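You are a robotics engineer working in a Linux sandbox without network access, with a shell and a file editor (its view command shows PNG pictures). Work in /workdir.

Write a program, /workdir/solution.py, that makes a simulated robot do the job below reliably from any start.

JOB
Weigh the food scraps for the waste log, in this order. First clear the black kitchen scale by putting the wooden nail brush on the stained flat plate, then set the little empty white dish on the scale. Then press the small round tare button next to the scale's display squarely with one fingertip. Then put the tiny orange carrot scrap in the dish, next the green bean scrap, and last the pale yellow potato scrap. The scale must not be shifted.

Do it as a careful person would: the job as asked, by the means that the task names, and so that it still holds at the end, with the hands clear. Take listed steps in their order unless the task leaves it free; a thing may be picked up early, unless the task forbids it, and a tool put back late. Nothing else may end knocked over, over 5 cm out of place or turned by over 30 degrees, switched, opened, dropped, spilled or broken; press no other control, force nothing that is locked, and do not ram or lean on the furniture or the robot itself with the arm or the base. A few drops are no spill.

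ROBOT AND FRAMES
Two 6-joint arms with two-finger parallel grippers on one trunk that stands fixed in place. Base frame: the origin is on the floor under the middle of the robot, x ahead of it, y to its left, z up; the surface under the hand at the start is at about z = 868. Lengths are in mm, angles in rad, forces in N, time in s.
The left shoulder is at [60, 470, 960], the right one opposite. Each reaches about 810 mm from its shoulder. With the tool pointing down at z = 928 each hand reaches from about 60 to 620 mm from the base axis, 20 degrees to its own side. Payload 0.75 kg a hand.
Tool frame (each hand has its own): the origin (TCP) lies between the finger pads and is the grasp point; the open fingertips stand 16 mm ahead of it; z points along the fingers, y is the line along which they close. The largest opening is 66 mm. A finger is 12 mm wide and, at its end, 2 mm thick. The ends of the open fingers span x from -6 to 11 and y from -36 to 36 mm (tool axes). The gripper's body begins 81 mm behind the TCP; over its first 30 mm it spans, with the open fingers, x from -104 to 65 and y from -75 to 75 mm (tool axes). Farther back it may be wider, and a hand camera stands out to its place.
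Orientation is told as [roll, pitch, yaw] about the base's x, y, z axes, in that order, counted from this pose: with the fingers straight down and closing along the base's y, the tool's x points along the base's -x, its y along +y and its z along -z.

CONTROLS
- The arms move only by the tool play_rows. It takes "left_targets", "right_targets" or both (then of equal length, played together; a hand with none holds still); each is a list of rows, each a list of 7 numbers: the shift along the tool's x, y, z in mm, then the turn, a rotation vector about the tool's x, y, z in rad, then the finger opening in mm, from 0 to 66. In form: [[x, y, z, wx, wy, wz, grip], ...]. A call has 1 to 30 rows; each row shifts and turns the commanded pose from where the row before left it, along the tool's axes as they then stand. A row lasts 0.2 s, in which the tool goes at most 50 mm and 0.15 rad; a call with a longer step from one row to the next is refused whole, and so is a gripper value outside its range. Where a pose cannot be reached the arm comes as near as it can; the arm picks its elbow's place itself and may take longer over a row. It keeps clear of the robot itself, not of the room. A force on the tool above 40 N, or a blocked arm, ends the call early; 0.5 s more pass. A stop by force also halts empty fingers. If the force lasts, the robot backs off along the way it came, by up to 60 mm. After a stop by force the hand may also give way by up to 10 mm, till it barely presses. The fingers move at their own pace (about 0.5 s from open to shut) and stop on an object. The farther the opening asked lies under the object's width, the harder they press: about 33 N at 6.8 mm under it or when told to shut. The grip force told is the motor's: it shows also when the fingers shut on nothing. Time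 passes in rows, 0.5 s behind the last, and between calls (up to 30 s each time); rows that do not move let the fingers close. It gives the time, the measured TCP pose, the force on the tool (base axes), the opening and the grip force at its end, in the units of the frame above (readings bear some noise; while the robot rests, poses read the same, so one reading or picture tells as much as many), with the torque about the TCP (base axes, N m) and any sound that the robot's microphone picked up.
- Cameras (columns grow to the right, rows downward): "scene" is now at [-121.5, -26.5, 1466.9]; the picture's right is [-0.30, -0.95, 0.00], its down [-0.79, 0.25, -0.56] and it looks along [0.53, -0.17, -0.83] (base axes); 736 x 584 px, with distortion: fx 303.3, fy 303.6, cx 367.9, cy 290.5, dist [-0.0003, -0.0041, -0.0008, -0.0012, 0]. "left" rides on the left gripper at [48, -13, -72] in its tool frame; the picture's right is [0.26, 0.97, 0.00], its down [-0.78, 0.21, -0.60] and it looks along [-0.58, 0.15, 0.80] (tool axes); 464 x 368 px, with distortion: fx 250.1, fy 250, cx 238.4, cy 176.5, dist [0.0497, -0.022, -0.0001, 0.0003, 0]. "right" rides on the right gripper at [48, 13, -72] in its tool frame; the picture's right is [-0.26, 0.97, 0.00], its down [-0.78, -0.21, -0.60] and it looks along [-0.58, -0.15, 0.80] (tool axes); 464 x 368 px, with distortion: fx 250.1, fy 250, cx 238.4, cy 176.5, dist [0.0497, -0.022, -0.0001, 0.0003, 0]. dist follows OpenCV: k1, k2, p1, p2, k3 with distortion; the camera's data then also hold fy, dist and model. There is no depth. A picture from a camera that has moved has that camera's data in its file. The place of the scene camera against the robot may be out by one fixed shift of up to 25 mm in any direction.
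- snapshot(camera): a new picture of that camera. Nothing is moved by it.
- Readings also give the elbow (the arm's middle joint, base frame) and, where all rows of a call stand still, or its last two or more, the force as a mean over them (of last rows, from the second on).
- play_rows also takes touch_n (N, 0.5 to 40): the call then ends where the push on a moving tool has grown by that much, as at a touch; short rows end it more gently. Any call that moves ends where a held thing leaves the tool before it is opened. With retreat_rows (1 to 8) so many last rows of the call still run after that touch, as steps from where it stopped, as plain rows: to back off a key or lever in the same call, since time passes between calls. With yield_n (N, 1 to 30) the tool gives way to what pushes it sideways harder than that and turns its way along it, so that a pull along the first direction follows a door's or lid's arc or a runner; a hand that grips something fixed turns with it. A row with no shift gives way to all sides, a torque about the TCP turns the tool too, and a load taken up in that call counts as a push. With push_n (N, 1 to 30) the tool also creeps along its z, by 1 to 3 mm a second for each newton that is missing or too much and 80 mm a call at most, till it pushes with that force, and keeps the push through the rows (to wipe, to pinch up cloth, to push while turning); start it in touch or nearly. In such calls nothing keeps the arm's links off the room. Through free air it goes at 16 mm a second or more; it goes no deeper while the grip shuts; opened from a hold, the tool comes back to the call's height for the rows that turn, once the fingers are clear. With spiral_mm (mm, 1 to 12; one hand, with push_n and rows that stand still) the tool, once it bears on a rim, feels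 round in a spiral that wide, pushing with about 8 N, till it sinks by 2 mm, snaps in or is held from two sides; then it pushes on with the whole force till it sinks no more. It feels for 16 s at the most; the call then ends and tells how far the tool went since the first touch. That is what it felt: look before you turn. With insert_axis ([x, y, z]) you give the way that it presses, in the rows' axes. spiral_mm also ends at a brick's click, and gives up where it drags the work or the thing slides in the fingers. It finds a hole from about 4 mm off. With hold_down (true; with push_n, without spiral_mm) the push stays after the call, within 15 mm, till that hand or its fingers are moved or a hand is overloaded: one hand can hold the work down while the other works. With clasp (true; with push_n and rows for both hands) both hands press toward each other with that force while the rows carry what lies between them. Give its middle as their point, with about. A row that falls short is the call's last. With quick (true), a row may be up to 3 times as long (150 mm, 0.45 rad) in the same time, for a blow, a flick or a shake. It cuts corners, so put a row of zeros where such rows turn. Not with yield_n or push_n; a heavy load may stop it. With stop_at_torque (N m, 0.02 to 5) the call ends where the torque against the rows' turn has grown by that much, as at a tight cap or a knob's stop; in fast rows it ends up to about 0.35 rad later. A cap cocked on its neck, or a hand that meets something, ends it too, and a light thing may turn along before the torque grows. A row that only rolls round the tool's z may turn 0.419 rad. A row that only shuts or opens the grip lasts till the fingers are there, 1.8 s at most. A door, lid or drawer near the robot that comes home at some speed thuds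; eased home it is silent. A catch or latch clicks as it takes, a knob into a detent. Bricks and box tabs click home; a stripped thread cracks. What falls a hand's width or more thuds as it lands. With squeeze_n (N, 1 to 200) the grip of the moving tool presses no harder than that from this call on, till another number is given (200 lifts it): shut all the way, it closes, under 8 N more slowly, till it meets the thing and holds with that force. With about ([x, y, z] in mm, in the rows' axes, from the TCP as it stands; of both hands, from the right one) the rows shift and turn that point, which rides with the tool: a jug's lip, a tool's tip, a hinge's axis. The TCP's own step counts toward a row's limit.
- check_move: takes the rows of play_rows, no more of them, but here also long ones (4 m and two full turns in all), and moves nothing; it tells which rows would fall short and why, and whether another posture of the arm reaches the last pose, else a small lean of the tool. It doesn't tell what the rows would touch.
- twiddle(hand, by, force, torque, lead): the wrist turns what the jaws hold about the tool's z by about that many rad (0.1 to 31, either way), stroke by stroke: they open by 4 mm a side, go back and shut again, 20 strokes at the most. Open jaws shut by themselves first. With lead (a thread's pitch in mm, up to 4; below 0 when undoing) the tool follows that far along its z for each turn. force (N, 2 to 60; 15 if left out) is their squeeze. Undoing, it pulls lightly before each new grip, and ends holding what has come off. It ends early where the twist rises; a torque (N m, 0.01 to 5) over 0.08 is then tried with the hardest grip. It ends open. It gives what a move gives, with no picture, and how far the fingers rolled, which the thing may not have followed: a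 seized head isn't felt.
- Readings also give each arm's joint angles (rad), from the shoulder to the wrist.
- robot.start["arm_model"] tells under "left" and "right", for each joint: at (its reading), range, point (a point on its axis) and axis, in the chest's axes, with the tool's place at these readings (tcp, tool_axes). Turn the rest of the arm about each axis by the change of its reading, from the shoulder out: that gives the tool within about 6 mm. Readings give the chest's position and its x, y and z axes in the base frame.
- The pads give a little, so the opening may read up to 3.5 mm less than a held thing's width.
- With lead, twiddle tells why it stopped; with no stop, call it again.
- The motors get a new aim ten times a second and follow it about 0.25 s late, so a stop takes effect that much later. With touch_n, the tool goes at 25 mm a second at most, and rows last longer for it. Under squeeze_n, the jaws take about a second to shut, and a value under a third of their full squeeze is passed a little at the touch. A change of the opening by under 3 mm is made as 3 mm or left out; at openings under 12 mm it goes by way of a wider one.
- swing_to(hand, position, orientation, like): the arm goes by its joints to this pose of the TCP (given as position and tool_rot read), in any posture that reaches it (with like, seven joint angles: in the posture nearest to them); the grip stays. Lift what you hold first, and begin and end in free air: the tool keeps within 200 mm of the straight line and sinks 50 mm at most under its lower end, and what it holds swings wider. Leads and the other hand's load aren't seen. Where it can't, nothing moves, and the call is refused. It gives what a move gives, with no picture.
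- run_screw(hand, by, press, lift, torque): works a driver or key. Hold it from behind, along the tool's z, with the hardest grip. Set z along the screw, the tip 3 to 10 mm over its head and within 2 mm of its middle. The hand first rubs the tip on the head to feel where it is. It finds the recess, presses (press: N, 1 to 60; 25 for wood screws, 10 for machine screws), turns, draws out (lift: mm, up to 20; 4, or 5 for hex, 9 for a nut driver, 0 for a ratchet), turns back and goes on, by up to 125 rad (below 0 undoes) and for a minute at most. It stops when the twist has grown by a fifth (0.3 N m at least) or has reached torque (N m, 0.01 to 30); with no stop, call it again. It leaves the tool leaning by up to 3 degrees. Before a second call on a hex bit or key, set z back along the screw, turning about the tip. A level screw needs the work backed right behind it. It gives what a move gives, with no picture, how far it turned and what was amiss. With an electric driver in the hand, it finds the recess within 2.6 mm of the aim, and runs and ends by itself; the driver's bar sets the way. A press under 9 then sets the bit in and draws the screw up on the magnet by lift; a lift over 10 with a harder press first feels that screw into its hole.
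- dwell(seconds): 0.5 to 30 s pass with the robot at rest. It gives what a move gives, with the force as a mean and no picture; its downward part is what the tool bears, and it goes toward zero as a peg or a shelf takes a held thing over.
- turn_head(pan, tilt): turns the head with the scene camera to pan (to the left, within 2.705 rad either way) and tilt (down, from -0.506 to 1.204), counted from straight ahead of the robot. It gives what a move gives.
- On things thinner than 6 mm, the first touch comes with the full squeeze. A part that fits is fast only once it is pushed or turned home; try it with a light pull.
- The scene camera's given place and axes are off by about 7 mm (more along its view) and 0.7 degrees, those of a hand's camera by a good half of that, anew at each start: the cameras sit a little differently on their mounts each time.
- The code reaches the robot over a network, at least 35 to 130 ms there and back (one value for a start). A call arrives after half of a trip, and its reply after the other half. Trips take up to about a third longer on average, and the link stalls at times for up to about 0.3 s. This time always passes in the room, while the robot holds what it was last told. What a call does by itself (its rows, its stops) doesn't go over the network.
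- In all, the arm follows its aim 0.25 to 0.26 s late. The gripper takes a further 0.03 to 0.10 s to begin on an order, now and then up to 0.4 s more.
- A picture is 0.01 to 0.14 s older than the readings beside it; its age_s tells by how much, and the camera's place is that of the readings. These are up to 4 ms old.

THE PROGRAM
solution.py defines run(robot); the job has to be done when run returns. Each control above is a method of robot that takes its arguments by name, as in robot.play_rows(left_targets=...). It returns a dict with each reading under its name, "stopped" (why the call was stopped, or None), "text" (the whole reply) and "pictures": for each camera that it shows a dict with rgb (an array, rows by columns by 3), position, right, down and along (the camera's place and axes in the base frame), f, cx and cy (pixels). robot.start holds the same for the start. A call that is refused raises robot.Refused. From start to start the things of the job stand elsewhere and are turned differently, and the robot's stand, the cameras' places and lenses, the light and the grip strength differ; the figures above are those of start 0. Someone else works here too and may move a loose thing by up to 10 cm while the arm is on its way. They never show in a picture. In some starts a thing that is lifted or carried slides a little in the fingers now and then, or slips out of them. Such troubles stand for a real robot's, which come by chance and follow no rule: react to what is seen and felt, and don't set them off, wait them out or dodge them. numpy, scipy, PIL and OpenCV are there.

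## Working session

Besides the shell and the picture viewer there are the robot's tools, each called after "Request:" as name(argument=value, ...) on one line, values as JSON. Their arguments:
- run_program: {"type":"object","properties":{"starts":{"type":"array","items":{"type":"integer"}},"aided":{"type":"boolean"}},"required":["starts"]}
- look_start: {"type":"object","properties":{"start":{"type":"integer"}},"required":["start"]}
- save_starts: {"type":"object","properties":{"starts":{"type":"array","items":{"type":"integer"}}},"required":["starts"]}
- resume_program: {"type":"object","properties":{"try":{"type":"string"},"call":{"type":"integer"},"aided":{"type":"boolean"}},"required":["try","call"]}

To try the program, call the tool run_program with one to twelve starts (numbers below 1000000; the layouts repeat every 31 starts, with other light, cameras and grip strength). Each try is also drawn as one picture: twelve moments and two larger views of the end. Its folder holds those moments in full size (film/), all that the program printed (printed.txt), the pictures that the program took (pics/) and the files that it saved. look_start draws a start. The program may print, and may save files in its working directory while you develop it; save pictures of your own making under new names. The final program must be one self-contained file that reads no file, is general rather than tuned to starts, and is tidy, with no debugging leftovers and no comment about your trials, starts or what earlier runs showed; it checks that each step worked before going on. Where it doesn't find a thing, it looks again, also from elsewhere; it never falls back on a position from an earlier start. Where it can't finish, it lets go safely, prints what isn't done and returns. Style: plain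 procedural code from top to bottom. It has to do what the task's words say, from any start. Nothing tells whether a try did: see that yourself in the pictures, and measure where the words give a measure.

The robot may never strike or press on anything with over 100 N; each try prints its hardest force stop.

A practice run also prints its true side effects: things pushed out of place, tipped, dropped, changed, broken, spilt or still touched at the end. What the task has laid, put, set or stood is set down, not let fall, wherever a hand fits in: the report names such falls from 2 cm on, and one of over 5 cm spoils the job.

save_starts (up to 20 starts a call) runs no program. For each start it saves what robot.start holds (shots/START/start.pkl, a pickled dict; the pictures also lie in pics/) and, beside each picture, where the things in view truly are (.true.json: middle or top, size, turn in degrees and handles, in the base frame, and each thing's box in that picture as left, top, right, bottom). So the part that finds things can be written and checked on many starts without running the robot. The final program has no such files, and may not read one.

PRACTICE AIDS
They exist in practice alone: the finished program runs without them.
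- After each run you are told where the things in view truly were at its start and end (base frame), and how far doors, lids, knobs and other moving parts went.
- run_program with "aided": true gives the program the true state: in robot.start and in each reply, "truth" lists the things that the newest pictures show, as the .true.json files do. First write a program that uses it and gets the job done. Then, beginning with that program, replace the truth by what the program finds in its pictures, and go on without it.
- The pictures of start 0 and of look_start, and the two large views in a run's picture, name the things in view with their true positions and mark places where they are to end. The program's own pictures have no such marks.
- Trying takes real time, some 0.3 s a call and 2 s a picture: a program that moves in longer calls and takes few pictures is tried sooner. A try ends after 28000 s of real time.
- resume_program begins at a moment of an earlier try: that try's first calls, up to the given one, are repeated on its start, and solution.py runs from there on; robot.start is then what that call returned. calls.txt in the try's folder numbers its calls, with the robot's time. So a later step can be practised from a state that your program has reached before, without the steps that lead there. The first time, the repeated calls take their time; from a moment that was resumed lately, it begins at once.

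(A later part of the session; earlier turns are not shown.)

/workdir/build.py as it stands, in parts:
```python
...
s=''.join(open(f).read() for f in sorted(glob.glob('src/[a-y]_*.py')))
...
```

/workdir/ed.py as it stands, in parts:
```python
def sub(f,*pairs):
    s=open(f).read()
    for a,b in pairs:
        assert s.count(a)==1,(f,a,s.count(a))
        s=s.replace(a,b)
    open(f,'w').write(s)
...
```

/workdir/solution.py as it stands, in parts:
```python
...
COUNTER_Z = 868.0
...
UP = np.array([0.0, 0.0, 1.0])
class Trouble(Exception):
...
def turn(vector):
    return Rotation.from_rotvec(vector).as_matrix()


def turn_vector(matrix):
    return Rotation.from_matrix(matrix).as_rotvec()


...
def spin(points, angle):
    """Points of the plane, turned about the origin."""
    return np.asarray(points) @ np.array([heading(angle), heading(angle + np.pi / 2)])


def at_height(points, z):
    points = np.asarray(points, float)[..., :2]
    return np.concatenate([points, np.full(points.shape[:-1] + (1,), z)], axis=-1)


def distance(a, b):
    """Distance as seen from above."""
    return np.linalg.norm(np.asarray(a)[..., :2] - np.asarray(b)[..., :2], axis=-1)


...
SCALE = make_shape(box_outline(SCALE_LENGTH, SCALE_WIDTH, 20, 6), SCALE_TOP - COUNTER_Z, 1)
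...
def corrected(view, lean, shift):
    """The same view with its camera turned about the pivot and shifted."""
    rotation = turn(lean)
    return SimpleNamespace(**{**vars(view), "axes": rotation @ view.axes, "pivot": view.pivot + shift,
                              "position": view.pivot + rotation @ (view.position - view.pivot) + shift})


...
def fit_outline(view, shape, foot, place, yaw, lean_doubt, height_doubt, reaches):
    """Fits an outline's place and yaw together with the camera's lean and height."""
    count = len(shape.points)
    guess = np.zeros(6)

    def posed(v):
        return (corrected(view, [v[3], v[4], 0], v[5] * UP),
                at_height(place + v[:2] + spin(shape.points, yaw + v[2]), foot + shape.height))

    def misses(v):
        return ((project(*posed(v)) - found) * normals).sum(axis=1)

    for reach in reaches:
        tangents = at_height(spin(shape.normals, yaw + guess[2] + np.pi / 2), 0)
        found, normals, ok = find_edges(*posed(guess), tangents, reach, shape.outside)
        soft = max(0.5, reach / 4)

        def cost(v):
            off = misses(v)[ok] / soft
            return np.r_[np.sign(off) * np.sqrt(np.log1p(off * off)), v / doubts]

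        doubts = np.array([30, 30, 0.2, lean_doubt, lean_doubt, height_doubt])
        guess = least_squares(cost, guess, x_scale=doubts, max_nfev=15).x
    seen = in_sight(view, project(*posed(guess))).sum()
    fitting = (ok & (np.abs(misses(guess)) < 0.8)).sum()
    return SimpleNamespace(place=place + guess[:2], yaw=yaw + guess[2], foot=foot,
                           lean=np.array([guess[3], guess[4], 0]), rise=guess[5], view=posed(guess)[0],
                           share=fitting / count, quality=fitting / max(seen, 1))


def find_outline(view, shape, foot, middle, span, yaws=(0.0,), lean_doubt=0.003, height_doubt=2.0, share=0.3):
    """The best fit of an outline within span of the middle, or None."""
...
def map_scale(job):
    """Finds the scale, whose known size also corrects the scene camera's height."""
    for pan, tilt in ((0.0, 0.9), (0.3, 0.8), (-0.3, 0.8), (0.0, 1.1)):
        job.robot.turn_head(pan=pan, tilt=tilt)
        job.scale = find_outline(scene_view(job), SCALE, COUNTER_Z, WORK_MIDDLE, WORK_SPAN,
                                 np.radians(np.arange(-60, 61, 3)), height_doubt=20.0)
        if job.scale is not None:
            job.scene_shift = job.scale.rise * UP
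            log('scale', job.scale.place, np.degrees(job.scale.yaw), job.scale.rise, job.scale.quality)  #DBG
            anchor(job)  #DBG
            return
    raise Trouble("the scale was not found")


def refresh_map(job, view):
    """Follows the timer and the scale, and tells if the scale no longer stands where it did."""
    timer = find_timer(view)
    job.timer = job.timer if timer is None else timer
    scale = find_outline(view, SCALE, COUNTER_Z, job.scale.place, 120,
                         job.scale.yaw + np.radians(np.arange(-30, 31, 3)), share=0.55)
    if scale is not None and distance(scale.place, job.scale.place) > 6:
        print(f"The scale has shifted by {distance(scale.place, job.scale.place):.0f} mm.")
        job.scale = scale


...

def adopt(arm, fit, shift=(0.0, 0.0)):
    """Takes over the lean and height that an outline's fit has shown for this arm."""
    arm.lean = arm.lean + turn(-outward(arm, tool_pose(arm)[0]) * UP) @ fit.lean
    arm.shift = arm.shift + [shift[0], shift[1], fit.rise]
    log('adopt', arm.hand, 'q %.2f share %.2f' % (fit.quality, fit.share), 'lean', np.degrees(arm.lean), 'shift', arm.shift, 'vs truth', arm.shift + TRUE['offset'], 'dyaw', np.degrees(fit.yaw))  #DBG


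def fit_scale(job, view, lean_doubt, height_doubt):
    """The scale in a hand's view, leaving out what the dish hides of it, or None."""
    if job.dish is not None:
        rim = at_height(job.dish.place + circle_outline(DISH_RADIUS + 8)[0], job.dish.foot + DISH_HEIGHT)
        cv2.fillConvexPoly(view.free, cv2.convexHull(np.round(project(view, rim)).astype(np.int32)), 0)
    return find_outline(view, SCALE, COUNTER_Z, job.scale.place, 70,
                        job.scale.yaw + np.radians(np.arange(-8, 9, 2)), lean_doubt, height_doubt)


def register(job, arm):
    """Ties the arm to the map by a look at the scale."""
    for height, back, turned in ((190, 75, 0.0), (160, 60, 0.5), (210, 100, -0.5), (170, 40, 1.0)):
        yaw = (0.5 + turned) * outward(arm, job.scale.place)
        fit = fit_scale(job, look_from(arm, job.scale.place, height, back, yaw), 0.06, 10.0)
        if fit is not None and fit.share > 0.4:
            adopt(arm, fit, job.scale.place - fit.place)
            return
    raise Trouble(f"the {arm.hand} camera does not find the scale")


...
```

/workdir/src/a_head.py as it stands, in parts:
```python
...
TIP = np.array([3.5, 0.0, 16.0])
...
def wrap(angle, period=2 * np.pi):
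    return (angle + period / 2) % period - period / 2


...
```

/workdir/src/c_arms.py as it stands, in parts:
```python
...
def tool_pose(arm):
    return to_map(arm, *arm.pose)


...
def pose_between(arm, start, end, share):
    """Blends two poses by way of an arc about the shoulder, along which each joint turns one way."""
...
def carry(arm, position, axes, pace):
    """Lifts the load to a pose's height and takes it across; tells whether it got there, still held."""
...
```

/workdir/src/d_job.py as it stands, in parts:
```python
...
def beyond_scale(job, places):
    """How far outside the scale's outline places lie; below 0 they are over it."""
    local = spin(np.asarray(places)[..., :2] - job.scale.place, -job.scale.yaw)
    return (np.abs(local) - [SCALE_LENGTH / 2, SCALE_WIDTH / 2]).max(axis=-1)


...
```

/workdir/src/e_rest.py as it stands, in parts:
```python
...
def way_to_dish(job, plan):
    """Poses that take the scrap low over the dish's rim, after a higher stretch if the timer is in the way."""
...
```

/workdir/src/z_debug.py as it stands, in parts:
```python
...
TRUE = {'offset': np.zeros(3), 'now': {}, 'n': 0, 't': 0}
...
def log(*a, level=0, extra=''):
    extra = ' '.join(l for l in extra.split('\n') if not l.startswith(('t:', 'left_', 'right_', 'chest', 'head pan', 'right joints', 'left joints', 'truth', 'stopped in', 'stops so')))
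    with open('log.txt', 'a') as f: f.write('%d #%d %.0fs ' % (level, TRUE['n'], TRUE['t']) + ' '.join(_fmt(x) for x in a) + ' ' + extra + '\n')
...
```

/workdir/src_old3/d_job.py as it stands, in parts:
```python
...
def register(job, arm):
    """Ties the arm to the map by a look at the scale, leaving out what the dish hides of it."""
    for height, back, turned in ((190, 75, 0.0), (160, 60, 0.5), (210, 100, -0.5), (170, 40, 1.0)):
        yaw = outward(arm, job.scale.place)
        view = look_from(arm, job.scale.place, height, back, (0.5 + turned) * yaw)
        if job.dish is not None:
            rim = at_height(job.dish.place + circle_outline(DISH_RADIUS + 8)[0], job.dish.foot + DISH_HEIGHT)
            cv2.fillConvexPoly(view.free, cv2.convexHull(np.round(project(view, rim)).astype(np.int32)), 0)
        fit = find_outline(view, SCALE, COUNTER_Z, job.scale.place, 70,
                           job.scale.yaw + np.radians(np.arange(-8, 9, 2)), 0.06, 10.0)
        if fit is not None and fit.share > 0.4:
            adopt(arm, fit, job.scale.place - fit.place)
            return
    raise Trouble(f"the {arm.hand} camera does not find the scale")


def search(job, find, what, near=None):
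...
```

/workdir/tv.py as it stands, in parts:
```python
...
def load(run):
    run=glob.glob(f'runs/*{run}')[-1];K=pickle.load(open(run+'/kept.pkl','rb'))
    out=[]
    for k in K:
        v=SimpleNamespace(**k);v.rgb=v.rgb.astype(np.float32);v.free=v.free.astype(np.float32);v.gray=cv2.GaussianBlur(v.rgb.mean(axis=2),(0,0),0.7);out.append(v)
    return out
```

```bash
cd /workdir && cat src/e_rest.py; cat src/z_debug.py src/zz_inject.py build.py ed.py brief.py show.py
```

```text
# ---------------------------------------------------------------- the tare button

def fingertip_pose(place, yaw, height):
    """The upright tool's pose that has its left fingertip, the jaws open, so far over the button."""
    axes = tool_axes(yaw)
    return at_height(place, BUTTON_TOP + height) - axes @ (TIP + [0, OPEN / 2 + 1, 0]), axes


def reads_zero(job, arm):
    """Whether the display shows a single digit, as against the dish's three; None if it is not legible."""
    middle = on_scale(job, DISPLAY_PLACE)
    for height, back, turned in ((85, 5, 0.0), (110, 25, 0.5), (110, -15, -0.5), (130, 0, 1.0)):
        width = text_width(look_from(arm, middle, height, back, job.scale.yaw + turned), middle, job.scale.yaw)
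        log('text', width)  #DBG
        if width is not None:
            return width < 0.58 * DISPLAY_SIZE[1]
    return None


def press_button(job, arm, yaw, firmness):
    """Steers one fingertip over the button by sight, then presses it straight down."""
    place = on_scale(job, BUTTON_PLACE)
    if not travel(arm, *fingertip_pose(place, yaw, 65)):
        return False
    for height in (30, 11):
        place = find_button(hand_view(arm), place, job.scale.yaw)
        log('button', place is not None and err('kitchen scale tare button', place))  #DBG
        if place is None or not move(arm, *fingertip_pose(place, yaw, height), 12.0):
            return False
    touch = fingertip_pose(place, yaw, 0)[0]
    log('button off', tool_pose(arm)[0] - touch)  #DBG
    met = distance(tool_pose(arm)[0], touch) < 4 and feel_down(arm, touch[2] + 6, touch[2] - 14)
    if met:
        play(arm, [(arm.aim[0] - firmness * UP, arm.aim[1])] * 2)
    log('pressed', tool_pose(arm)[0] - touch, arm.push)  #DBG
    hand_view(arm); log('button now', TRUE['now'].get('kitchen scale tare button', {}).get('now'))  #DBG
    move(arm, *fingertip_pose(place, yaw, 45), 10.0)
    return met


def tare(job):
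    """Presses the button till the display shows zero with the dish found still in its place."""
    firmness = 2.0
    for turned in (0.0, 0.0, -0.4, 0.3, -0.8, 0.0, -0.4):
        arm = nearest_arm(job, on_scale(job, BUTTON_PLACE))
        make_room(job, arm)
        set_jaws(arm, OPEN)
        pressed = press_button(job, arm, job.scale.yaw + turned, firmness)
        zero = pressed and reads_zero(job, arm)
        if set_dish(job, CENTRED):
            continue
        if zero:
            return
        firmness += 2.5 if pressed else 0.0
        register(job, arm)
    raise Trouble("the display does not show zero")


# ---------------------------------------------------------------- the scraps go in the dish

SCRAP_JAWS, RELEASE_JAWS, SCRAP_SQUEEZE = 28.0, 22.0, 4.0
SPOT_BEARINGS = {"carrot": np.pi / 3, "bean": -np.pi / 3, "potato": np.pi}


def pinch_pose(place, z, yaw, slant):
    """The tool's pose that has a scrap at this place between the very tips, their lowest point at z."""
    axes = tool_axes(yaw, slant * heading(yaw))
    position = at_height(place - (axes @ (TIP + [np.clip(15 * slant, -4.8, 6.3), 0, 0]))[:2], z)
    return position - (TIP_ENDS @ axes[2]).min() * UP, axes


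def plan_pinch(job, arm, scrap, others, margin):
    """The best way for this arm to pinch the scrap: upright, in reach, in sight and a margin clear of the rest.

    An oval shoots out of jaws that meet it askew, so they close squarely on its sides, or else on its ends.
    """
    posts = [plate_post(job), (job.dish.place, DISH_RADIUS, job.dish.foot + DISH_HEIGHT),
             *((other.place, SCRAP_RADIUS, other.foot + 3 * SCRAP_MIDDLE) for other in others)]
    sight_line = np.linspace(TIP + [12, 0, -8], arm.mount[0] + [8, 0, 0], 10)
    points = np.vstack([hand_points(SCRAP_JAWS), sight_line])
    way = outward(arm, scrap.place)
    plans = []
    for quarter in range(4):
        for askew in np.radians([0, 8, -8, 18, -18, 30, -30, 45]):
            roll = wrap(scrap.yaw + quarter * np.pi / 2 + askew - way)
            for slant in np.radians([0, 10, 20, 28, 35, 42, -10, -20, -28, -35] if abs(roll) < 2.1 else []):
                position, axes = pinch_pose(scrap.place, scrap.foot, way + roll, slant)
                reach = spare_reach(arm, position + 45 * UP, axes)
                room = clearance(job, position, axes, points, posts, scale=scrap.foot < SCALE_TOP)
                merit = (min(reach, 0) * 5 + min(reach, 40) * 0.1 + min(room, margin) * 8 + min(room, 12)
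                         - 55 * abs(askew) - 6 * (quarter % 2) - 25 * abs(slant) - 1.5 * abs(roll))
                plans.append(SimpleNamespace(yaw=way + roll, slant=slant, reach=reach, room=room, merit=merit))
    return max(plans, key=lambda plan: plan.merit)


def plan_release(job, arm, kind):
    """The scrap's own spot in the dish, counted from the dish's middle, and the tool's best slant there."""
    wall = [(job.dish.place + (DISH_RADIUS - 8) * heading(angle), 8.0, job.dish.foot + DISH_HEIGHT)
            for angle in np.linspace(0, 2 * np.pi, 28, endpoint=False)]
    spot = 16 * heading(outward(nearest_arm(job, job.dish.place), job.dish.place) + SPOT_BEARINGS[kind])
    yaw = outward(arm, job.dish.place)
    plans = []
    for slant in np.radians([0, 10, 20, 28, 35, 40, 45]):
        position, axes = pinch_pose(job.dish.place + spot, job.dish.foot + DISH_FLOOR, yaw, slant)
        reach = spare_reach(arm, position + 35 * UP, axes)
        room = clearance(job, position, axes, hand_points(RELEASE_JAWS), wall, scale=False)
        merit = min(reach, 0) * 5 + min(reach, 40) * 0.1 + min(room, 4) * 6 + min(room, 12) - 20 * slant
        plans.append(SimpleNamespace(spot=spot, yaw=yaw, slant=slant, reach=reach, room=room, merit=merit))
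    return max(plans, key=lambda plan: plan.merit)


def in_dish(job, scrap):
    """Whether the scrap lies in the dish; from the side, one under the rim would look the same."""
    inside = DISH_RADIUS - (10 if scrap.foot > SCALE_TOP else 25)
    return scrap.steeply_seen and distance(scrap.place, job.dish.place) < inside


def plan_scrap(job, scrap, arms, others=(), margin=4.0):
    plans = [SimpleNamespace(arm=arm, kind=scrap.kind, pinch=plan_pinch(job, arm, scrap, others, margin),
                             release=plan_release(job, arm, scrap.kind), drift=np.zeros(2)) for arm in arms]
    plan = max(plans, key=lambda plan: plan.pinch.merit + plan.release.merit)
    if min(plan.pinch.reach, plan.release.reach) < -25:
        raise Trouble(f"the {scrap.kind} scrap is out of reach")
    return plan


def tips_height(arm):
    position, axes = tool_pose(arm)
    return position[2] + (TIP_ENDS @ axes[2]).min()


def straddle_scrap(job, plan, scrap):
    """Closes in on the scrap by sight and feels for the top it lies on; returns the scrap as then seen.

    How far the soft arm drifts aside on the way down is kept in the plan, so a next try aims off by it.
    """
    arm, yaw, slant = plan.arm, plan.pinch.yaw, plan.pinch.slant
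    position, axes = pinch_pose(scrap.place, scrap.foot, yaw, slant)
    if not travel(arm, position + 13 * UP - 62 * axes[:, 2], axes):
        return None
    for back in (20, 0):
        view = hand_view(arm)
        seen = spot_scrap(job, view, plan.kind, scrap.place, 32)
        log('scrap seen', back, seen and (err(plan.kind + ' scrap', seen.place), seen.size, seen.hue, seen.strength))  #DBG
        if seen is None or (back and abs(wrap(seen.yaw - scrap.yaw, np.pi)) > 0.5):
            return None
        position, axes = pinch_pose(seen.place - plan.drift, seen.foot, yaw, slant)
        if not move(arm, position + 13 * UP - back * axes[:, 2], axes, 12.0):
            return None
    if not feel_down(arm, position[2] + 8, position[2] - 14):
        return None
    height_fix = (seen.foot - tips_height(arm)) * UP
    log('z fix', height_fix[2], arm.shift[2])  #DBG
    ease_off(arm)
    if height_fix[2] < -11:
        return None
    arm.shift = arm.shift + height_fix
    plan.drift = np.clip((tool_pose(arm)[0] - position)[:2], -4, 4)
    return spot_scrap(job, corrected(view, np.zeros(3), height_fix), plan.kind, seen.place, 32)


def take_scrap(job, plan, scrap):
    """Pinches the scrap gently once it lies between the fingertips; tells whether it is held.

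    A slanted view is only as true as the height is known, so in a tight place the tips first land short.
    """
    arm, yaw, slant = plan.arm, plan.pinch.yaw, plan.pinch.slant
    if plan.pinch.room < 12 and slant > 0.3:
        plan.drift = 30 * slant * heading(yaw)
    set_jaws(arm, SCRAP_JAWS)
    for leeway in (2.2, 2.2, 2.4, 2.8, 3.2):
        scrap = straddle_scrap(job, plan, scrap)
        close_up = scrap and spot_scrap(job, hand_view(arm), plan.kind, scrap.place, 25)
        if close_up is None:
            return False
        along, across = (spin((pinch_pose(seen.place, seen.foot, yaw, slant)[0] - tool_pose(arm)[0])[:2], -yaw)
                         for seen in (scrap, close_up))
        log('off', along, across, close_up.size)  #DBG
        if abs(along[0]) < leeway and abs(across[1]) < 1.6 * leeway:
            set_jaws(arm, 0.0, SCRAP_SQUEEZE)
            log('pinch', arm.width); hand_view(arm)  #DBG
            return 4 < arm.width < 20
        rise(arm, tool_pose(arm)[0][2] + 16, 12.0)
    return False


def way_to_dish(job, plan):
    """Poses that take the scrap low over the dish's rim, after a higher stretch if the timer is in the way."""
    arm, release = plan.arm, plan.release
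    z = job.dish.foot + DISH_HEIGHT + 15
    position, axes = tool_pose(arm)
    start = position + (z - tips_height(arm)) * UP, axes
    end = pinch_pose(job.dish.place + release.spot, z, release.yaw, release.slant)
    path = [pose_between(arm, start, end, share) for share in np.linspace(0, 1, 21)]
    tight = [k for k, pose in enumerate(path[:-1]) if clearance(job, *pose, hand_points(SCRAP_JAWS)) < 15]
    if not tight:
        return [end]
    position, axes = path[tight[-1] + 1]
    return [(position + 14 * UP, axes), (position, axes), end]


def dish_below(job, arm):
    """The dish as seen from close over it, where a small error in height changes its size a lot."""
    view = hand_view(arm)
    fits = [find_outline(view, DISH, job.dish.foot + higher, job.dish.place, 30, lean_doubt=0.012,
                         height_doubt=6.0, share=0.15) for higher in (-10, -5, 0, 5)]
    return max(filter(None, fits), key=lambda fit: fit.share * fit.quality, default=None)


def put_scrap(job, plan):
    """Carries the scrap over the dish, checks by sight where the dish is, and sets the scrap down in it."""
    arm, release = plan.arm, plan.release
    taken_at, taken_axes = tool_pose(arm)
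    log('way', [p[0] for p in way_to_dish(job, plan)])  #DBG
    if all(carry(arm, *pose, 25.0) for pose in way_to_dish(job, plan)):
        dish = dish_below(job, arm) or spot_dish(job, scene_view(job))
        log('dish under', dish and (dish.place - job.dish.place, dish.share, dish.foot - dish.rise))  #DBG
        if dish is not None and distance(dish.place, job.dish.place) < 25:
            position, axes = pinch_pose(dish.place + release.spot, job.dish.foot + DISH_FLOOR,
                                        release.yaw, release.slant)
            if move(arm, position + 12 * UP, axes, 8.0):
                set_down(arm, position[2], 10)
                log('release at', tool_pose(arm)[0] - position, arm.width, 'spot', release.spot); hand_view(arm)  #DBG
                return
    if holds(arm) and carry(arm, taken_at + (TIMER_HEIGHT + 14) * UP, taken_axes, 25.0):
        set_down(arm, taken_at[2], 10)


def slide_dish(job, way, shift):
    """Pushes the dish over the scale with the two open fingertips."""
    plans = []
    for arm in job.arms:
        yaw = outward(arm, job.dish.place) + wrap(way - outward(arm, job.dish.place), np.pi)
        for slant in np.radians([20, 32]):
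            places = (job.dish.place + (along + 2 - DISH_RADIUS) * heading(way) for along in (-18, shift))
            start, end = (pinch_pose(place, SCALE_TOP + 15, yaw, slant) for place in places)
            reach = min(spare_reach(arm, *start), spare_reach(arm, *end))
            merit = min(reach, 30) + 0.01 * reach - 20 * slant
            plans.append(SimpleNamespace(arm=arm, start=start, end=end, merit=merit))
    plan = max(plans, key=lambda plan: plan.merit)
    log('uncover', plan.arm.hand, np.degrees(way), shift, plan.merit)  #DBG
    arm, (position, axes) = plan.arm, plan.start
    make_room(job, arm)
    felt_height = arm.shift[2]
    register(job, arm)
    arm.shift[2] = felt_height
    if travel(arm, position + 35 * UP, axes) and move(arm, position, axes, 10.0):
        hand_view(plan.arm)  #DBG
        move(arm, *plan.end, 5.0)
        hand_view(plan.arm)  #DBG
    move(arm, position + 8 * UP, axes, 10.0)


def uncover(job, scrap):
    """Slides the dish off a scrap that has fallen under its rim, if so; tells whether it did."""
    way = bearing(job.dish.place - scrap.place)
    off_middle = (job.dish.place - on_scale(job, PAN_PLACE)) @ heading(way)
    shift = min(DISH_RADIUS + 26 - distance(job.dish.place, scrap.place), ON_PAN - 14 - off_middle)
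    if shift < 8:
        return False
    slide_dish(job, way, shift)
    return True


def centre_dish(job):
    """Slides the dish back to the pan's middle if it has got away from there."""
    for _ in range(4):
        set_dish(job, ON_PAN)
        back = on_scale(job, PAN_PLACE) - job.dish.place
        if np.linalg.norm(back) < CENTRED + 3:
            return
        slide_dish(job, bearing(back), np.linalg.norm(back) - 5)
    raise Trouble("the dish does not stay in the middle of the scale")


def scraps_around(job, arm, place):
    """The scraps near a place as the hand's camera shows them; close by the scale, it is sighted with them."""
    if beyond_scale(job, place) > 30:
        return spot_scraps(job, look_from(arm, place, 125, 0), place, 120)
    yaw = outward(arm, place) + np.clip(wrap(bearing(job.dish.place - place) - outward(arm, place)), -1.6, 1.6)
    view = look_from(arm, place, 160, 0, yaw)
    fit = fit_scale(job, view, 0.015, 2.0)
    log('tie', fit and (fit.share, fit.rise, job.scale.place - fit.place))  #DBG
    if fit is not None:
        pixel = project(view, at_height(place, SCALE_TOP))
        view = corrected(fit.view, np.zeros(3), at_height(job.scale.place - fit.place, 0))
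        arm.shift = arm.shift + at_height(on_plane(view, pixel, SCALE_TOP) - place, 0)
    return spot_scraps(job, view, place, 120)


def seen_in_dish(job, arm):
    """The kinds of scrap that the hand's camera shows in the dish."""
    view = look_from(arm, job.dish.place, 150, 28)
    scraps = [scrap for scrap in spot_scraps(job, view, job.dish.place, DISH_RADIUS) if in_dish(job, scrap)]
    log('in dish', [(s.kind, s.place - job.dish.place, round(float(s.hue)), round(float(s.strength), 2)) for s in scraps], 'true', [np.subtract(TRUE['now'][s.kind + ' scrap']['centre'], TRUE['now']['tablet dish']['centre'])[:2] for s in scraps if s.kind + ' scrap' in TRUE['now']])  #DBG
    return {scrap.kind for scrap in scraps}


def weigh_scrap(job, kind):
    scrap = None
    for attempt in range(10):
        set_dish(job, ON_PAN)
        scrap = search(job, lambda view: spot_scrap(job, view, kind), kind + " scrap", scrap and scrap.place)
        log('scraps', kind, err(kind + ' scrap', scrap.place), scrap.strength, np.degrees(scrap.yaw))  #DBG
        if in_dish(job, scrap):
            break
        if uncover(job, scrap):
            continue
        arm = plan_scrap(job, scrap, job.arms).arm
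        make_room(job, arm)
        nearby = scraps_around(job, arm, scrap.place)
        log('nearby', [(s.kind, err(s.kind + ' scrap', s.place), round(float(np.degrees(s.yaw)))) for s in nearby])  #DBG
        scrap = next((seen for seen in nearby if seen.kind == kind), scrap)
        plan = plan_scrap(job, scrap, [arm], [seen for seen in nearby if seen is not scrap], 4.0 + attempt % 4)
        log('scrap plan', plan.arm.hand, np.degrees([plan.pinch.yaw, scrap.yaw, plan.pinch.slant, plan.release.slant]), 'reach', plan.pinch.reach, plan.release.reach, 'room', plan.pinch.room, plan.release.room)  #DBG
        taken = take_scrap(job, plan, scrap)
        if taken:
            put_scrap(job, plan)
        set_jaws(arm, RELEASE_JAWS if taken else SCRAP_JAWS)
        rise(arm, TRAVEL_Z, 12.0)
        if taken and kind in seen_in_dish(job, arm):
            break
    else:
        raise Trouble(f"the {kind} scrap does not get into the dish")
    centre_dish(job)


# ---------------------------------------------------------------- the whole job

def get_ready(job):
    for arm in job.arms:
        park(arm)
    map_scale(job)
    for arm in job.arms:
        calibrate_camera(job, arm)
        register(job, arm)
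        park(arm)


def check_all(job):
    """Goes over the result once more and mends what no longer holds."""
    clear_scale(job)
    arm = nearest_arm(job, job.dish.place)
    make_room(job, arm)
    inside = seen_in_dish(job, arm)
    for kind in SCRAP_HUES:
        if kind not in inside:
            weigh_scrap(job, kind)


def withdraw(arm):
    """Sets down whatever the hand still holds, and takes it clear."""
    try:
        if holds(arm):
            if feel_down(arm, SCALE_TOP + 60, COUNTER_Z, 2.5):
                ease_off(arm)
            let_go(arm, min(arm.width + 16, OPEN), 50.0)
        park(arm)
    except arm.robot.Refused as refusal:
        print(f"The {arm.hand} arm could not be withdrawn: {refusal}")


def run(robot):
    job = SimpleNamespace(robot=robot, arms=[make_arm(robot, hand) for hand in ("left", "right")],
                          scene_shift=np.zeros(3), scale=None, plate=None, dish=None, timer=None)
    undone = ["brush on the plate", "dish on the scale", "tare",
              *(kind + " scrap in the dish" for kind in SCRAP_HUES), "last check"]
    try:
        get_ready(job)
        clear_scale(job)
        undone.pop(0)
        set_dish(job, CENTRED)
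        undone.pop(0)
        tare(job)
        undone.pop(0)
        for kind in SCRAP_HUES:
            weigh_scrap(job, kind)
            undone.pop(0)
        check_all(job)
        print("Done: the brush is on the plate, the scale is tared and the three scraps are in the dish.")
    except (Trouble, robot.Refused) as problem:
        print(f"Stopped: {problem}. Not done: {', '.join(undone)}.")
    for arm in job.arms:
        withdraw(arm)
    scene_view(job); log('END', str({k: (v.get('centre'), v.get('tilt')) for k, v in TRUE['now'].items()}), level=1)  #DBG


import pickle as _pickle, sys as _sys
np.set_printoptions(precision=1, suppress=True, linewidth=250)
TRUE = {'offset': np.zeros(3), 'now': {}, 'n': 0, 't': 0}
KEPT = []
def _fmt(a):
    if isinstance(a, (float, np.floating)): return '%.2f' % a
    if isinstance(a, tuple): return '(' + ' '.join(_fmt(x) for x in a) + ')'
    if isinstance(a, dict): return '%s tilt %s z %s' % (a.get('centre'), a.get('tilt'), a.get('foot_top_z'))
    return str(a)
def log(*a, level=0, extra=''):
    extra = ' '.join(l for l in extra.split('\n') if not l.startswith(('t:', 'left_', 'right_', 'chest', 'head pan', 'right joints', 'left joints', 'truth', 'stopped in', 'stops so')))
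    with open('log.txt', 'a') as f: f.write('%d #%d %.0fs ' % (level, TRUE['n'], TRUE['t']) + ' '.join(_fmt(x) for x in a) + ' ' + extra + '\n')
def keep(view, cam):
    fn = _sys._getframe(2).f_code.co_name
    if fn == 'look_from': fn = _sys._getframe(3).f_code.co_name
    d = {k: v for k, v in vars(view).items() if k != 'gray'}
    d.update(rgb=view.rgb.astype(np.uint8), free=view.free.astype(np.uint8), cam=cam, fn=fn, n=TRUE['n'], truth=dict(TRUE['now']), offset=TRUE['offset'].copy())
    KEPT.append(d); log('pic', len(KEPT) - 1, cam, fn, level=1)
REC = []
def record(arm, poses, reply):
    q = joints_of_pose(arm, *arm.pose, arm.joints)
    REC.append(dict(hand=arm.hand, n=TRUE['n'], rows=len(poses), q=q, cmd=joints_of_pose(arm, *arm.aim, q), read=arm.joints, pose=arm.pose, aim=arm.aim,
                    force=reply[arm.hand + '_contact_force'], stopped=reply['stopped'], fn=[_sys._getframe(k).f_code.co_name for k in (2, 3, 4)], width=arm.width, opening=arm.opening))
def anchor(job):
    if 'kitchen scale' in TRUE['now']: TRUE['offset'][:2] = np.array(TRUE['now']['kitchen scale']['centre'][:2]) - job.scale.place
def err(name, place):
    t = TRUE['now'].get(name)
    return place if t is None else 'e' + str(place + TRUE['offset'][:2] - t['centre'][:2])
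class _Proxy:
    def __init__(s, robot): s._r = robot; s.start = robot.start; s.Refused = robot.Refused; s._see(robot.start)
    def _see(s, r):
        for t in r.get('truth', []): TRUE['now'][t['name']] = t
        TRUE['t'] = r.get('t', TRUE['t'])
    def __getattr__(s, name):
        def call(**kw):
            r = getattr(s._r, name)(**kw); TRUE['n'] += 1; s._see(r); return r
        return call
_run = run
def run(robot):
    try: _run(_Proxy(robot))
    except Exception:
        import traceback; log('CRASH', traceback.format_exc()); print(traceback.format_exc()[-200:])
    finally: _pickle.dump(KEPT, open('kept.pkl', 'wb')); _pickle.dump(REC, open('rec.pkl', 'wb'))
_put = put_scrap
_done = set()
def put_scrap(job, plan):
    if plan.kind in _done: return _put(job, plan)
    _done.add(plan.kind)
    rng = np.random.default_rng(int(job.scale.place[0] * 100) + len(_done))
    arm = plan.arm; poses = way_to_dish(job, plan)
    r = rng.uniform(68, 92)
    here = tool_pose(arm); start = (at_height(here[0], poses[-1][0][2]), here[1])
    path = [pose_between(arm, start, poses[-1], s) for s in np.linspace(0, 1, 100)]
    pose = min(path, key=lambda p: abs(distance(p[0] + p[1] @ TIP, job.dish.place) - r))
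    for p in poses[:-1]: carry(arm, *p, 25.0)
    carry(arm, *pose, 25.0); log('INJECT', plan.kind, r)
import sys,glob
s=''.join(open(f).read() for f in sorted(glob.glob('src/[a-y]_*.py')))
if 'final' in sys.argv: s=''.join(l for l in s.splitlines(True) if not l.rstrip().endswith('#DBG'))
else:
    s+=open('src/z_debug.py').read()
    for a in sys.argv[1:]: s+=open(f'src/zz_{a}.py').read()
compile(s,'solution.py','exec');open('solution.py','w').write(s)
def sub(f,*pairs):
    s=open(f).read()
    for a,b in pairs:
        assert s.count(a)==1,(f,a,s.count(a))
        s=s.replace(a,b)
    open(f,'w').write(s)
def cut(f,a,b,new):
    s=open(f).read();i=s.index(a);j=s.index(b,i) if b else len(s)
    open(f,'w').write(s[:i]+new+s[j:])
A,B,C,D,E=['src/'+n for n in ('a_head.py','b_vision.py','c_arms.py','d_job.py','e_rest.py')]
import sys,glob,re
for d in sorted(sum([glob.glob(f'runs/{a}*') for a in sys.argv[1:]],[])):
    L=[l[2:].rstrip() for l in open(d+'/log.txt') if l[0]=='0']
    o=[]
    for l in L:
        l=re.sub(r' +',' ',l);n,t,r=l.split(' ',2)
        if r.startswith('play'):
            if 'heard' in r and 'stopped' not in r: o.append(n+' '+r[r.index('heard'):][:40])
            elif 'left the tool' in r: o.append(n+' SLIP z'+re.findall(r'\[(.*?)\]',r)[0].split()[2])
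            else: o.append(n+' !!'+r[:200])
        elif ' None' in r or 'False' in r or 'CRASH' in r: o.append(n+' '+r[:40])
        elif r.startswith('brush plan'): o.append('BP'+r[10:].split(']')[0]+']')
        elif r.startswith('brush grip'): o.append('bg '+r.split()[2])
        elif r.startswith('dish plan'): o.append('DP '+r.split()[2])
        elif r.startswith(('dish carried','dish set')): o.append(r.split()[1]+' t'+(re.findall(r'tilt (\d+)',r) or ['?'])[0])
        elif r.startswith('scrap plan'): m=re.search(r'plan (\w+) \[(.*?)\].*room (\S+)',r);o.append('SP %s sl%s room %s'%(m[1][0],'/'.join(m[2].split()[2:]),m[3]))
        elif r.startswith('off'): o.append('off '+' '.join(re.findall(r'\[.*?\]',r)[:2]))
        elif r.startswith(('INJECT','uncover','tie')): o.append(r)
        elif r.startswith('pinch'): o.append(r)
        elif r.startswith('text'): o.append(r)
        elif r.startswith('z fix'): o.append('zf '+r.split()[2])
        elif r.startswith('no touch') and 'left' not in r: o.append(n+' notouch')
    print(d[5:],' | '.join(o));print()
import sys,pickle,glob,numpy as np
from mont import mont
run=glob.glob(f'runs/*{sys.argv[1]}')[-1];K=pickle.load(open(run+'/kept.pkl','rb'))
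sel=eval('list('+sys.argv[2]+')') if len(sys.argv)>2 else range(len(K));sc=float(sys.argv[3]) if len(sys.argv)>3 else .6
ims=[];lab=[]
for i in sel:
    if i>=len(K):continue
    k=K[i];im=k['rgb'].copy()
    if k['cam']=='scene': im=im[70:438,136:600]
    else:
        import cv2
        e=cv2.morphologyEx(k['free'],cv2.MORPH_GRADIENT,np.ones((2,2)));im[e>0]=(0,120,255)
    ims.append(im);lab.append(f"{i} {k['fn']}")
mont(ims,max(1,min(len(ims),int(1900/464/sc))),'v/a.png',sc,lab)
```

```bash
cd /workdir && cp -r src src_old4 && for d in runs/025_*; do echo -n "$d: "; grep -E " scale \[" $d/log.txt | head -1 | awk '{for(i=4;i<=NF;i++) printf $i" "}'; grep " adopt " $d/log.txt | head -2 | sed -E 's/.*adopt (\w+).*lean (\[[^]]*\]).*dyaw (.*)/\1 \2 \3/' | tr '\n' ' '; echo; done; grep -l shifted runs/02*/printed.txt | xargs grep shifted
```

```text
runs/025_start31: scale [ 304.1 -145.2] 4.02 -15.44 0.84 left [-1.9 -1.1  0. ] 9.81  right [-0.4  0.6  0. ] 6.04  
runs/025_start33: scale [354.7 -37.6] -11.25 -0.59 0.79 left [-3.8 -1.4  0. ] -8.05  right [-0.3 -1.3  0. ] -7.96  
runs/025_start36: scale [298.7 20.1] 5.63 2.83 0.98 left [-2.8  0.3  0. ] 9.36  right [3.2 2.3 0. ] 11.72  
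runs/025_start37: scale [285.5 53.2] -12.51 -5.62 0.77 left [-2.9 -2.3  0. ] -13.51  right [-1.3 -0.8  0. ] -10.96  
runs/025_start38: scale [ 391.9 -169.2] -2.61 -3.35 0.87 left [2.9 0.1 0. ] -5.65  right [2.4 1.7 0. ] -3.87  
runs/025_start39: scale [350.4 31.5] -1.67 -0.38 0.92 left [-0.2 -0.6  0. ] -2.91  right [ 2.4 -0.8  0. ] 1.92  
runs/025_start42: scale [274.7 20.4] 0.13 1.30 0.85 left [ 0.9 -2.5  0. ] -0.17  right [-0.7  0.2  0. ] 0.58  
runs/025_start43: scale [397.1 60.7] 0.67 6.93 0.82 left [-1.3  2.9  0. ] 0.92  right [ 1.6 -3.7  0. ] -3.22  
runs/025_start45: scale [309.1 43.6] 3.79 3.92 0.94 left [ 2.1 -0.7  0. ] 4.02  right [ 1.7 -1.5  0. ] 5.45  
runs/025_start47: scale [311.6 42.2] 0.81 4.37 0.84 left [-3.4 -0.7  0. ] 1.90  right [2.8 1.8 0. ] 2.05  
runs/025_start49: scale [362.8 38.4] 1.64 -12.10 0.81 left [-1.9  0.7  0. ] 1.34  right [-1.6 -1.6  0. ] 1.09  
runs/025_start51: scale [355.5 61.3] -4.88 -15.57 0.80 left [ 2.8 -1.5  0. ] -6.72  right [ 1.6 -1.4  0. ] -3.80  
runs/023_start10/printed.txt:The scale has shifted by 7 mm.
runs/023_start10/printed.txt:The scale has shifted by 6 mm.
runs/025_start37/printed.txt:The scale has shifted by 11 mm.
runs/025_start42/printed.txt:The scale has shifted by 7 mm.
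runs/025_start42/printed.txt:The scale has shifted by 7 mm.
runs/025_start42/printed.txt:The scale has shifted by 10 mm.
runs/025_start42/printed.txt:The scale has shifted by 11 mm.
```

```bash
cd /workdir && cat > /tmp/x.py <<'EOF'
from ed import *
sub(B, ('''                           lean=np.array([guess[3], guess[4], 0]), rise=guess[5], view=posed(guess)[0],
''', '''                           lean=np.array([guess[3], guess[4], 0]), shift=guess[5] * UP, view=posed(guess)[0],
'''))
sub(D, ('job.scene_shift = job.scale.rise * UP', 'job.scene_shift = job.scale.shift'),
       ('job.scale.rise, job.scale.quality', 'job.scale.shift[2], job.scale.quality'),
       ('''def adopt(arm, fit, shift=(0.0, 0.0)):
    """Takes over the lean and height that an outline's fit has shown for this arm."""''',
        '''def adopt(arm, fit):
    """Takes over the lean and shift that an outline's fit has shown for this arm."""'''),
       ('arm.shift = arm.shift + [shift[0], shift[1], fit.rise]', 'arm.shift = arm.shift + fit.shift'),
       ('''    """The scale in a hand's view, leaving out what the dish hides of it, or None."""
''', '''    """The fit whose lean and shift bring the scale in a hand's view onto the map, or None."""
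'''),
       ('''    return find_outline(view, SCALE, COUNTER_Z, job.scale.place, 70,
                        job.scale.yaw + np.radians(np.arange(-8, 9, 2)), lean_doubt, height_doubt)
''', '''    fit = find_outline(view, SCALE, COUNTER_Z, job.scale.place, 70,
                       job.scale.yaw + np.radians(np.arange(-10, 11, 2)), lean_doubt, height_doubt)
    if fit is not None:
        twist, pivot = job.scale.yaw - fit.yaw, view.pivot[:2]
        fit.lean = turn_vector(turn(twist * UP) @ turn(fit.lean))
        fit.shift[:2] = job.scale.place - pivot - spin(fit.place - pivot, twist)
    return fit
'''),
       ('adopt(arm, fit, job.scale.place - fit.place)', 'adopt(arm, fit)'))
sub(E, ('fit and (fit.share, fit.rise, job.scale.place - fit.place)', 'fit and (fit.share, fit.shift, np.degrees(fit.lean))'),
       ('view = corrected(fit.view, np.zeros(3), at_height(job.scale.place - fit.place, 0))', 'view = corrected(view, fit.lean, fit.shift)'),
       ('dish.foot - dish.rise', 'dish.foot - dish.shift[2]'))
EOF
PYTHONPATH=.:$PYTHONPATH python3 /tmp/x.py; grep -n "\.rise" src/*.py; python3 build.py; cat /tmp/t.py | head -40; cat > /tmp/t2.py <<'EOF'
import pickle,sys,glob,numpy as np,cv2
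from types import SimpleNamespace as NS
src=open('/workdir/solution.py').read()
G={};exec(src,G);G['log']=lambda *a,**k:None
def view(k):
    v=NS(**{a:k[a] for a in ('position','axes','pivot','focal','centre','dist')});v.rgb=k['rgb'].astype(np.float32);v.free=k['free'].astype(np.float32);v.gray=cv2.GaussianBlur(v.rgb.mean(axis=2),(0,0),.7);return v
for run in sys.argv[1:]:
    K=pickle.load(open(glob.glob('/workdir/runs/'+run)[0]+'/kept.pkl','rb'))
    sc=None;out=[]
    for i,k in enumerate(K):
        if k['cam']!='scene':continue
        v=view(k)
        if sc is None:
            sc=G['find_outline'](v,G['SCALE'],868.,G['WORK_MIDDLE'],G['WORK_SPAN'],np.radians(np.arange(-60,61,3)),height_doubt=20.);continue
        if k['fn']!='search':continue
        f=G['find_outline'](v,G['SCALE'],868.,sc.place,120,sc.yaw+np.radians(np.arange(-30,31,3)),share=.3)
        out.append('%d:'%i+('None' if f is None else '%s s%.2f'%(np.round(f.place-sc.place,1),f.share)))
    print(run,'%.2f'%sc.share,' '.join(out))
EOF
python3 /tmp/t2.py 025_start37 025_start42 023_start10 025_start31 025_start33
```

```text
import pickle,glob,numpy as np,cv2
import solution as S
from types import SimpleNamespace as N
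S.log=lambda *a,**k:None
for d in sorted(glob.glob('runs/024*')+glob.glob('runs/023*')):
    K=pickle.load(open(d+'/kept.pkl','rb'))
    for i,k in enumerate(K):
        if k['fn']!='scraps_around':continue
        T=k['truth'];off=k['offset'][:2]
        job=N(scale=N(place=np.array(T['kitchen scale']['centre'][:2])-off,yaw=np.radians(T['kitchen scale']['yaw']+90)),dish=N(place=np.array(T['tablet dish']['centre'][:2])-off,foot=886.),plate=N(place=np.array(T['used plate']['centre'][:2])-off))
        near=[n for n in T if n.endswith('scrap') and T[n]['centre'][2]<892 and S.beyond_scale(job,np.array(T[n]['centre'][:2])-off)<30]
        if not near or d.startswith('runs/023'):continue
        out=[]
        for dl,dh in((.06,10),(.025,3),(.015,2)):
            v=N(**k);v.rgb=k['rgb'].astype(np.float32);v.free=k['free'].astype(np.float32);v.gray=cv2.GaussianBlur(v.rgb.mean(2),(0,0),.7)
            f=S.fit_scale(job,v,dl,dh)
            if f is None: out.append('None');continue
            w=S.corrected(f.view,np.zeros(3),S.at_height(job.scale.place-f.place,0))
            s=S.spot_scrap(job,w,near[0].split()[0])
            out.append('%.2f r%5.1f l%s e%s'%(f.share,f.rise,np.degrees(f.lean[:2]).round(1),s and (s.place+off-T[near[0]]['centre'][:2]).round(1)))
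        print(d[9:],i,' | '.join(out))
025_start37 0.77 3:[-0.3 -0. ] s0.78 4:[-0.8 -0.1] s0.77 11:[-0.7 -0.1] s0.79 12:[-0.5 -0.1] s0.78 13:[-0.2 -0.1] s0.78 16:[-0.2 -0. ] s0.77 19:[0.1 0. ] s0.78 26:[-0.4 -0.2] s0.70 31:[-0.1 -0.3] s0.68 32:[ 0.8 -0.5] s0.70 33:[-0.5 -0.3] s0.68 42:[-0.7 -0.3] s0.67 43:[-0.6 -0.3] s0.67 44:[-0.8 -0.3] s0.67 53:[-0.5 -0.3] s0.70 54:[-0.6 -0.3] s0.71 55:[-0.7 -0.4] s0.72 59:[-0.6 -0.3] s0.68 60:[-0.7 -0.4] s0.70 67:[-0.3 -0.3] s0.70 68:[-0.2 -0.2] s0.70 77:[-0.6 -0.2] s0.63 78:[-1.1 -0.3] s0.63 79:[10.8 -3. ] s0.63
025_start42 0.85 3:[-0.4 -0.3] s0.82 4:[-0.4 -0.3] s0.83 6:[6.6 0.2] s0.71 7:[-0.4  0. ] s0.85 14:[-0.3 -0.5] s0.82 15:[-0.4 -0.3] s0.82 16:[-0.4 -0.1] s0.83 23:[-0.2 -0.7] s0.75 28:[-0.2 -0.6] s0.77 29:[-0.3 -0.6] s0.77 30:[-0.1 -0.7] s0.76 39:[ 9.5 -0.2] s0.73 40:[9.4 0. ] s0.72 41:[-0.3 -0.5] s0.76 50:[-0.5 -0.2] s0.83 51:[-0.4 -0.4] s0.83 52:[-0.7 -0.3] s0.82 64:[-0.1 -0.4] s0.83 65:[-0.3  0.1] s0.85 66:[-0.4 -0.2] s0.83
023_start10 0.79 3:[-0.2  0. ] s0.80 4:[-0.1  0. ] s0.80 11:[-0.  0.] s0.80 12:[-0.  0.] s0.79 13:[-0.1  0. ] s0.79 20:[-0.2  0.2] s0.81 25:[-0.3  0.2] s0.81 26:[-0.2  0.2] s0.81 27:[-0.3  0.2] s0.81 37:[-0.3  0.2] s0.81 38:[-0.2  0.2] s0.81 46:[-0.2  0.2] s0.82 47:[-0.3  0.2] s0.82 54:[-0.2  0.2] s0.82 55:[-0.2  0.3] s0.82 63:[-0.2  0.2] s0.82 64:[-0.2  0.3] s0.82 74:[-0.2  0. ] s0.81 75:[-0.2  0.1] s0.82 82:[0.2 0.2] s0.78 83:[0.1 0.2] s0.78 94:[0.1 0.6] s0.78 95:[0.1 0.6] s0.78 100:[-1.6  3.1] s0.80 101:[-1.6  3.3] s0.80 106:[-1.3  3.3] s0.80 107:[-1.3  3.3] s0.79 112:[-2.1  6.6] s0.79 113:[-2.7  6.5] s0.79 118:[-0.9  8.2] s0.82 119:[-0.7  8.3] s0.82 124:[-1.2  8.3] s0.83 125:[-1.1  8.3] s0.83 130:[-0.4 11.2] s0.83 131:[-0.8 11.1] s0.86 147:[-0.7 12.5] s0.85 148:[-1.5 12.3] s0.87
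025_start31 0.84 3:[-0.5 -0. ] s0.83 4:[-0.4 -0.1] s0.83 11:[0.1 0. ] s0.83 12:[0.4 0.1] s0.83 13:[0.2 0.1] s0.83 20:[ 0.5 -0.2] s0.73 25:[-0.  -0.2] s0.75 26:[ 0.3 -0.1] s0.74 27:[-0.1 -0.2] s0.75 39:[-0.1 -0.1] s0.75 40:[-0.3 -0.2] s0.77 41:[-0.1 -0.2] s0.76 50:[ 0.  -0.2] s0.77 51:[-0.3 -0.2] s0.79 52:[-0.1 -0.2] s0.78 61:[-0.6 -0.8] s0.81 62:[-0.6 -0.7] s0.80 63:[ 0.  -0.7] s0.80
025_start33 0.79 3:[-0.1 -0. ] s0.78 4:[0.5 0. ] s0.78 11:[ 0.3 -0.1] s0.79 12:[0.1 0.1] s0.78 13:[0.3 0. ] s0.77 16:[-0.1  0.1] s0.78 23:[0.4 0.2] s0.69 28:[0.7 0.2] s0.68 29:[0.6 0.1] s0.68 30:[0.5 0.2] s0.67 39:[0.9 0.1] s0.66 40:[ 1.2 -0. ] s0.67 41:[0.9 0. ] s0.67 50:[ 0.7 -0. ] s0.67 51:[ 1.2 -0. ] s0.66 52:[0.7 0.1] s0.67 61:[0.7 0.2] s0.70 62:[0.6 0.2] s0.70 63:[0.9 0.1] s0.68
```

```bash
cd /workdir && cat > /tmp/x.py <<'EOF'
from ed import *
sub(D, ('''    scale = find_outline(view, SCALE, COUNTER_Z, job.scale.place, 120,
                         job.scale.yaw + np.radians(np.arange(-30, 31, 3)), share=0.55)
    if scale is not None and distance(scale.place, job.scale.place) > 6:
''', '''    scale = fit_outline(view, SCALE, COUNTER_Z, job.scale.place, job.scale.yaw, 0.003, 2.0, (3, 2, 2))
    scale = find_outline(view, SCALE, COUNTER_Z, job.scale.place, 120,
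                         job.scale.yaw + np.radians(np.arange(-30, 31, 3)), share=scale.share + 0.1) or scale
    if scale.share > 0.55 and distance(scale.place, job.scale.place) > 6:
'''))
EOF
PYTHONPATH=.:$PYTHONPATH python3 /tmp/x.py; python3 build.py; cat > /tmp/t2.py <<'EOF'
import pickle,sys,glob,numpy as np,cv2
from types import SimpleNamespace as NS
src=open('/workdir/solution.py').read()
G={};exec(src,G);G['log']=lambda *a,**k:None
def view(k):
    v=NS(**{a:k[a] for a in ('position','axes','pivot','focal','centre','dist')});v.rgb=k['rgb'].astype(np.float32);v.free=k['free'].astype(np.float32);v.gray=cv2.GaussianBlur(v.rgb.mean(axis=2),(0,0),.7);return v
for run in sys.argv[1:]:
  for d in sorted(glob.glob('/workdir/runs/'+run)):
    K=pickle.load(open(d+'/kept.pkl','rb'))
    job=None;print(d)
    for i,k in enumerate(K):
        if k['cam']!='scene':continue
        v=view(k)
        if job is None:
            job=NS(timer=None,scale=G['find_outline'](v,G['SCALE'],868.,G['WORK_MIDDLE'],G['WORK_SPAN'],np.radians(np.arange(-60,61,3)),height_doubt=20.));continue
        if k['fn']!='search':continue
        G['refresh_map'](job,v)
EOF
time python3 /tmp/t2.py '025_*' 023_start10
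```

```text
/workdir/runs/025_start31
/workdir/runs/025_start33
/workdir/runs/025_start36
/workdir/runs/025_start37
/workdir/runs/025_start38
/workdir/runs/025_start39
/workdir/runs/025_start42
/workdir/runs/025_start43
/workdir/runs/025_start45
/workdir/runs/025_start47
/workdir/runs/025_start49
/workdir/runs/025_start51
/workdir/runs/023_start10
The scale has shifted by 7 mm.
The scale has shifted by 6 mm.
real	2m38.612s
user	2m37.827s
sys	0m1.413s
```

```bash
cd /workdir && python3 brief.py 023_start10 025_start36 | cut -c1-3000
```

```text
023_start10 BP left [-90.2 40. ] | bg 35.20 | DP left | carried t3 | set t6 | #87 heard: click | text 28.00 | SP r sl0./20. room 51.55 | zf -5.23 | off [-2.8 1.4] [-3.9 1.5] | zf 0.18 | off [-0.2 -2.3] [-0.6 -2.4] | pinch 9.60 | INJECT carrot 71.48 | SP r sl20./20. room 10.36 | zf 2.87 | off [ 1.3 -0.2] [0.6 0.2] | pinch 9.20 | #179 SLIP z917.2 | SP r sl20./20. room 7.54 | zf 0.20 | off [-1. -1.5] [-1.6 -1.3] | pinch 1.80 | SP r sl-20./20. room 4.94 | zf -0.74 | off [0.8 1.8] [1.3 1.9] | pinch 6.40 | #248 SLIP z928. | SP r sl-35./20. room 3.99 | zf 0.63 | off [-0.3 0.9] [-0.2 0.9] | pinch 8.60 | SP r sl-10./10. room 12.32 | zf -4.97 | off [ 0.1 -1.1] [-0.1 -0.7] | pinch 9.60 | INJECT bean 73.54 | SP r sl42./10. room 3.42 | zf -5.93 | off [-12.6 3.5] [-18.3 4.4] | zf 10.38 | off [12.6 -1. ] [10.8 -1. ] | zf -11.68 | SP r sl42./10. room 3.23 | zf -14.15 | SP r sl0./10. room 3.43 | zf -19.60 | SP r sl20./10. room 4.04 | zf -13.72 | SP r sl-35./10. room 4.05 | zf -13.76 | SP r sl-28./10. room 4.54 | zf -13.96 | SP r sl-28./10. room 4.51 | zf -13.36 | SP r sl0./10. room 4.11 | zf -4.84 | off [-3. 0.3] [-3.1 0.1] | zf -7.80 | off [-2.3 1.4] [-3.1 1.6] | zf -6.80 | off [-3.1 0.8] [-4.4 1.2] | zf -0.10 | off [-0. -0.9] [-1.2 0.1] | pinch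 0.00 | SP r sl0./10. room 6.00 | #686 notouch

025_start36 BP left [-85. 35.] | #20 brush seen None | BP left [-94.8 35. ] | bg 34.90 | DP left | carried t3 | set t4 | #103 heard: click | text 28.50 | SP r sl0./20. room 26.76 | zf -3.80 | off [-0.6 0.4] [-0.4 0.2] | pinch 10.10 | #139 SLIP z946.7 | tie (0.56 2.66 [-0.5 14.6]) | SP r sl0./10. room 5.06 | zf -17.62 | tie (0.63 3.25 [0.2 1.8]) | SP r sl10./10. room 6.59 | zf -18.84 | tie (0.63 2.89 [-0.1 1. ]) | SP r sl10./10. room 7.10 | zf -18.64 | tie (0.61 2.37 [0.3 1.5]) | SP r sl0./10. room 5.21 | zf -17.49 | tie (0.63 3.04 [-0. 0.8]) | SP r sl0./10. room 5.34 | zf -17.50 | tie (0.63 3.25 [-0.4 1.4]) | SP r sl10./10. room 7.08 | zf -18.55 | tie (0.63 2.99 [0. 1.2]) | SP r sl10./10. room 7.12 | zf -18.57 | tie (0.63 2.86 [-0.1 1.1]) | SP r sl0./10. room 5.61 | zf -17.60 | tie (0.60 2.21 [0.2 1.2]) | SP r sl0./10. room 5.89 | zf -17.31
```

```bash
cd /workdir && cat > src/zz_edge.py <<'EOF'
_put = put_scrap
_done = set()
def put_scrap(job, plan):
    if plan.kind in _done: return _put(job, plan)
    _done.add(plan.kind)
    rng = np.random.default_rng(int(job.scale.place[0] * 100) + len(_done))
    arm = plan.arm; poses = way_to_dish(job, plan)
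    r = rng.uniform(2, 12)
    here = tool_pose(arm); start = (at_height(here[0], poses[-1][0][2]), here[1])
    path = [pose_between(arm, start, poses[-1], s) for s in np.linspace(0, 1, 200)]
    pose = min(path, key=lambda p: abs(beyond_scale(job, p[0] + p[1] @ TIP) - r))
    for p in poses[:-1]: carry(arm, *p, 25.0)
    carry(arm, *pose, 25.0); log('INJECT', plan.kind, r)
_around = scraps_around
def scraps_around(job, arm, place):
    r = _around(job, arm, place)
    T = TRUE['now']; s = T['kitchen scale']
    for n in T:
        if n.endswith('scrap'):
            j = SimpleNamespace(scale=SimpleNamespace(place=np.array(s['centre'][:2]), yaw=np.radians(s['yaw'] + 90)))
            d = beyond_scale(j, np.array(T[n]['centre']))
            if -10 < d < 30: log('tie EDGE', n[:6], 'd %.1f z %.1f ang %.0f' % (d, T[n]['centre'][2], np.degrees(wrap(np.radians(T[n]['yaw'] - s['yaw'] - 90), np.pi))))
    return r
EOF
python3 build.py edge
```

```text
(no output)
```

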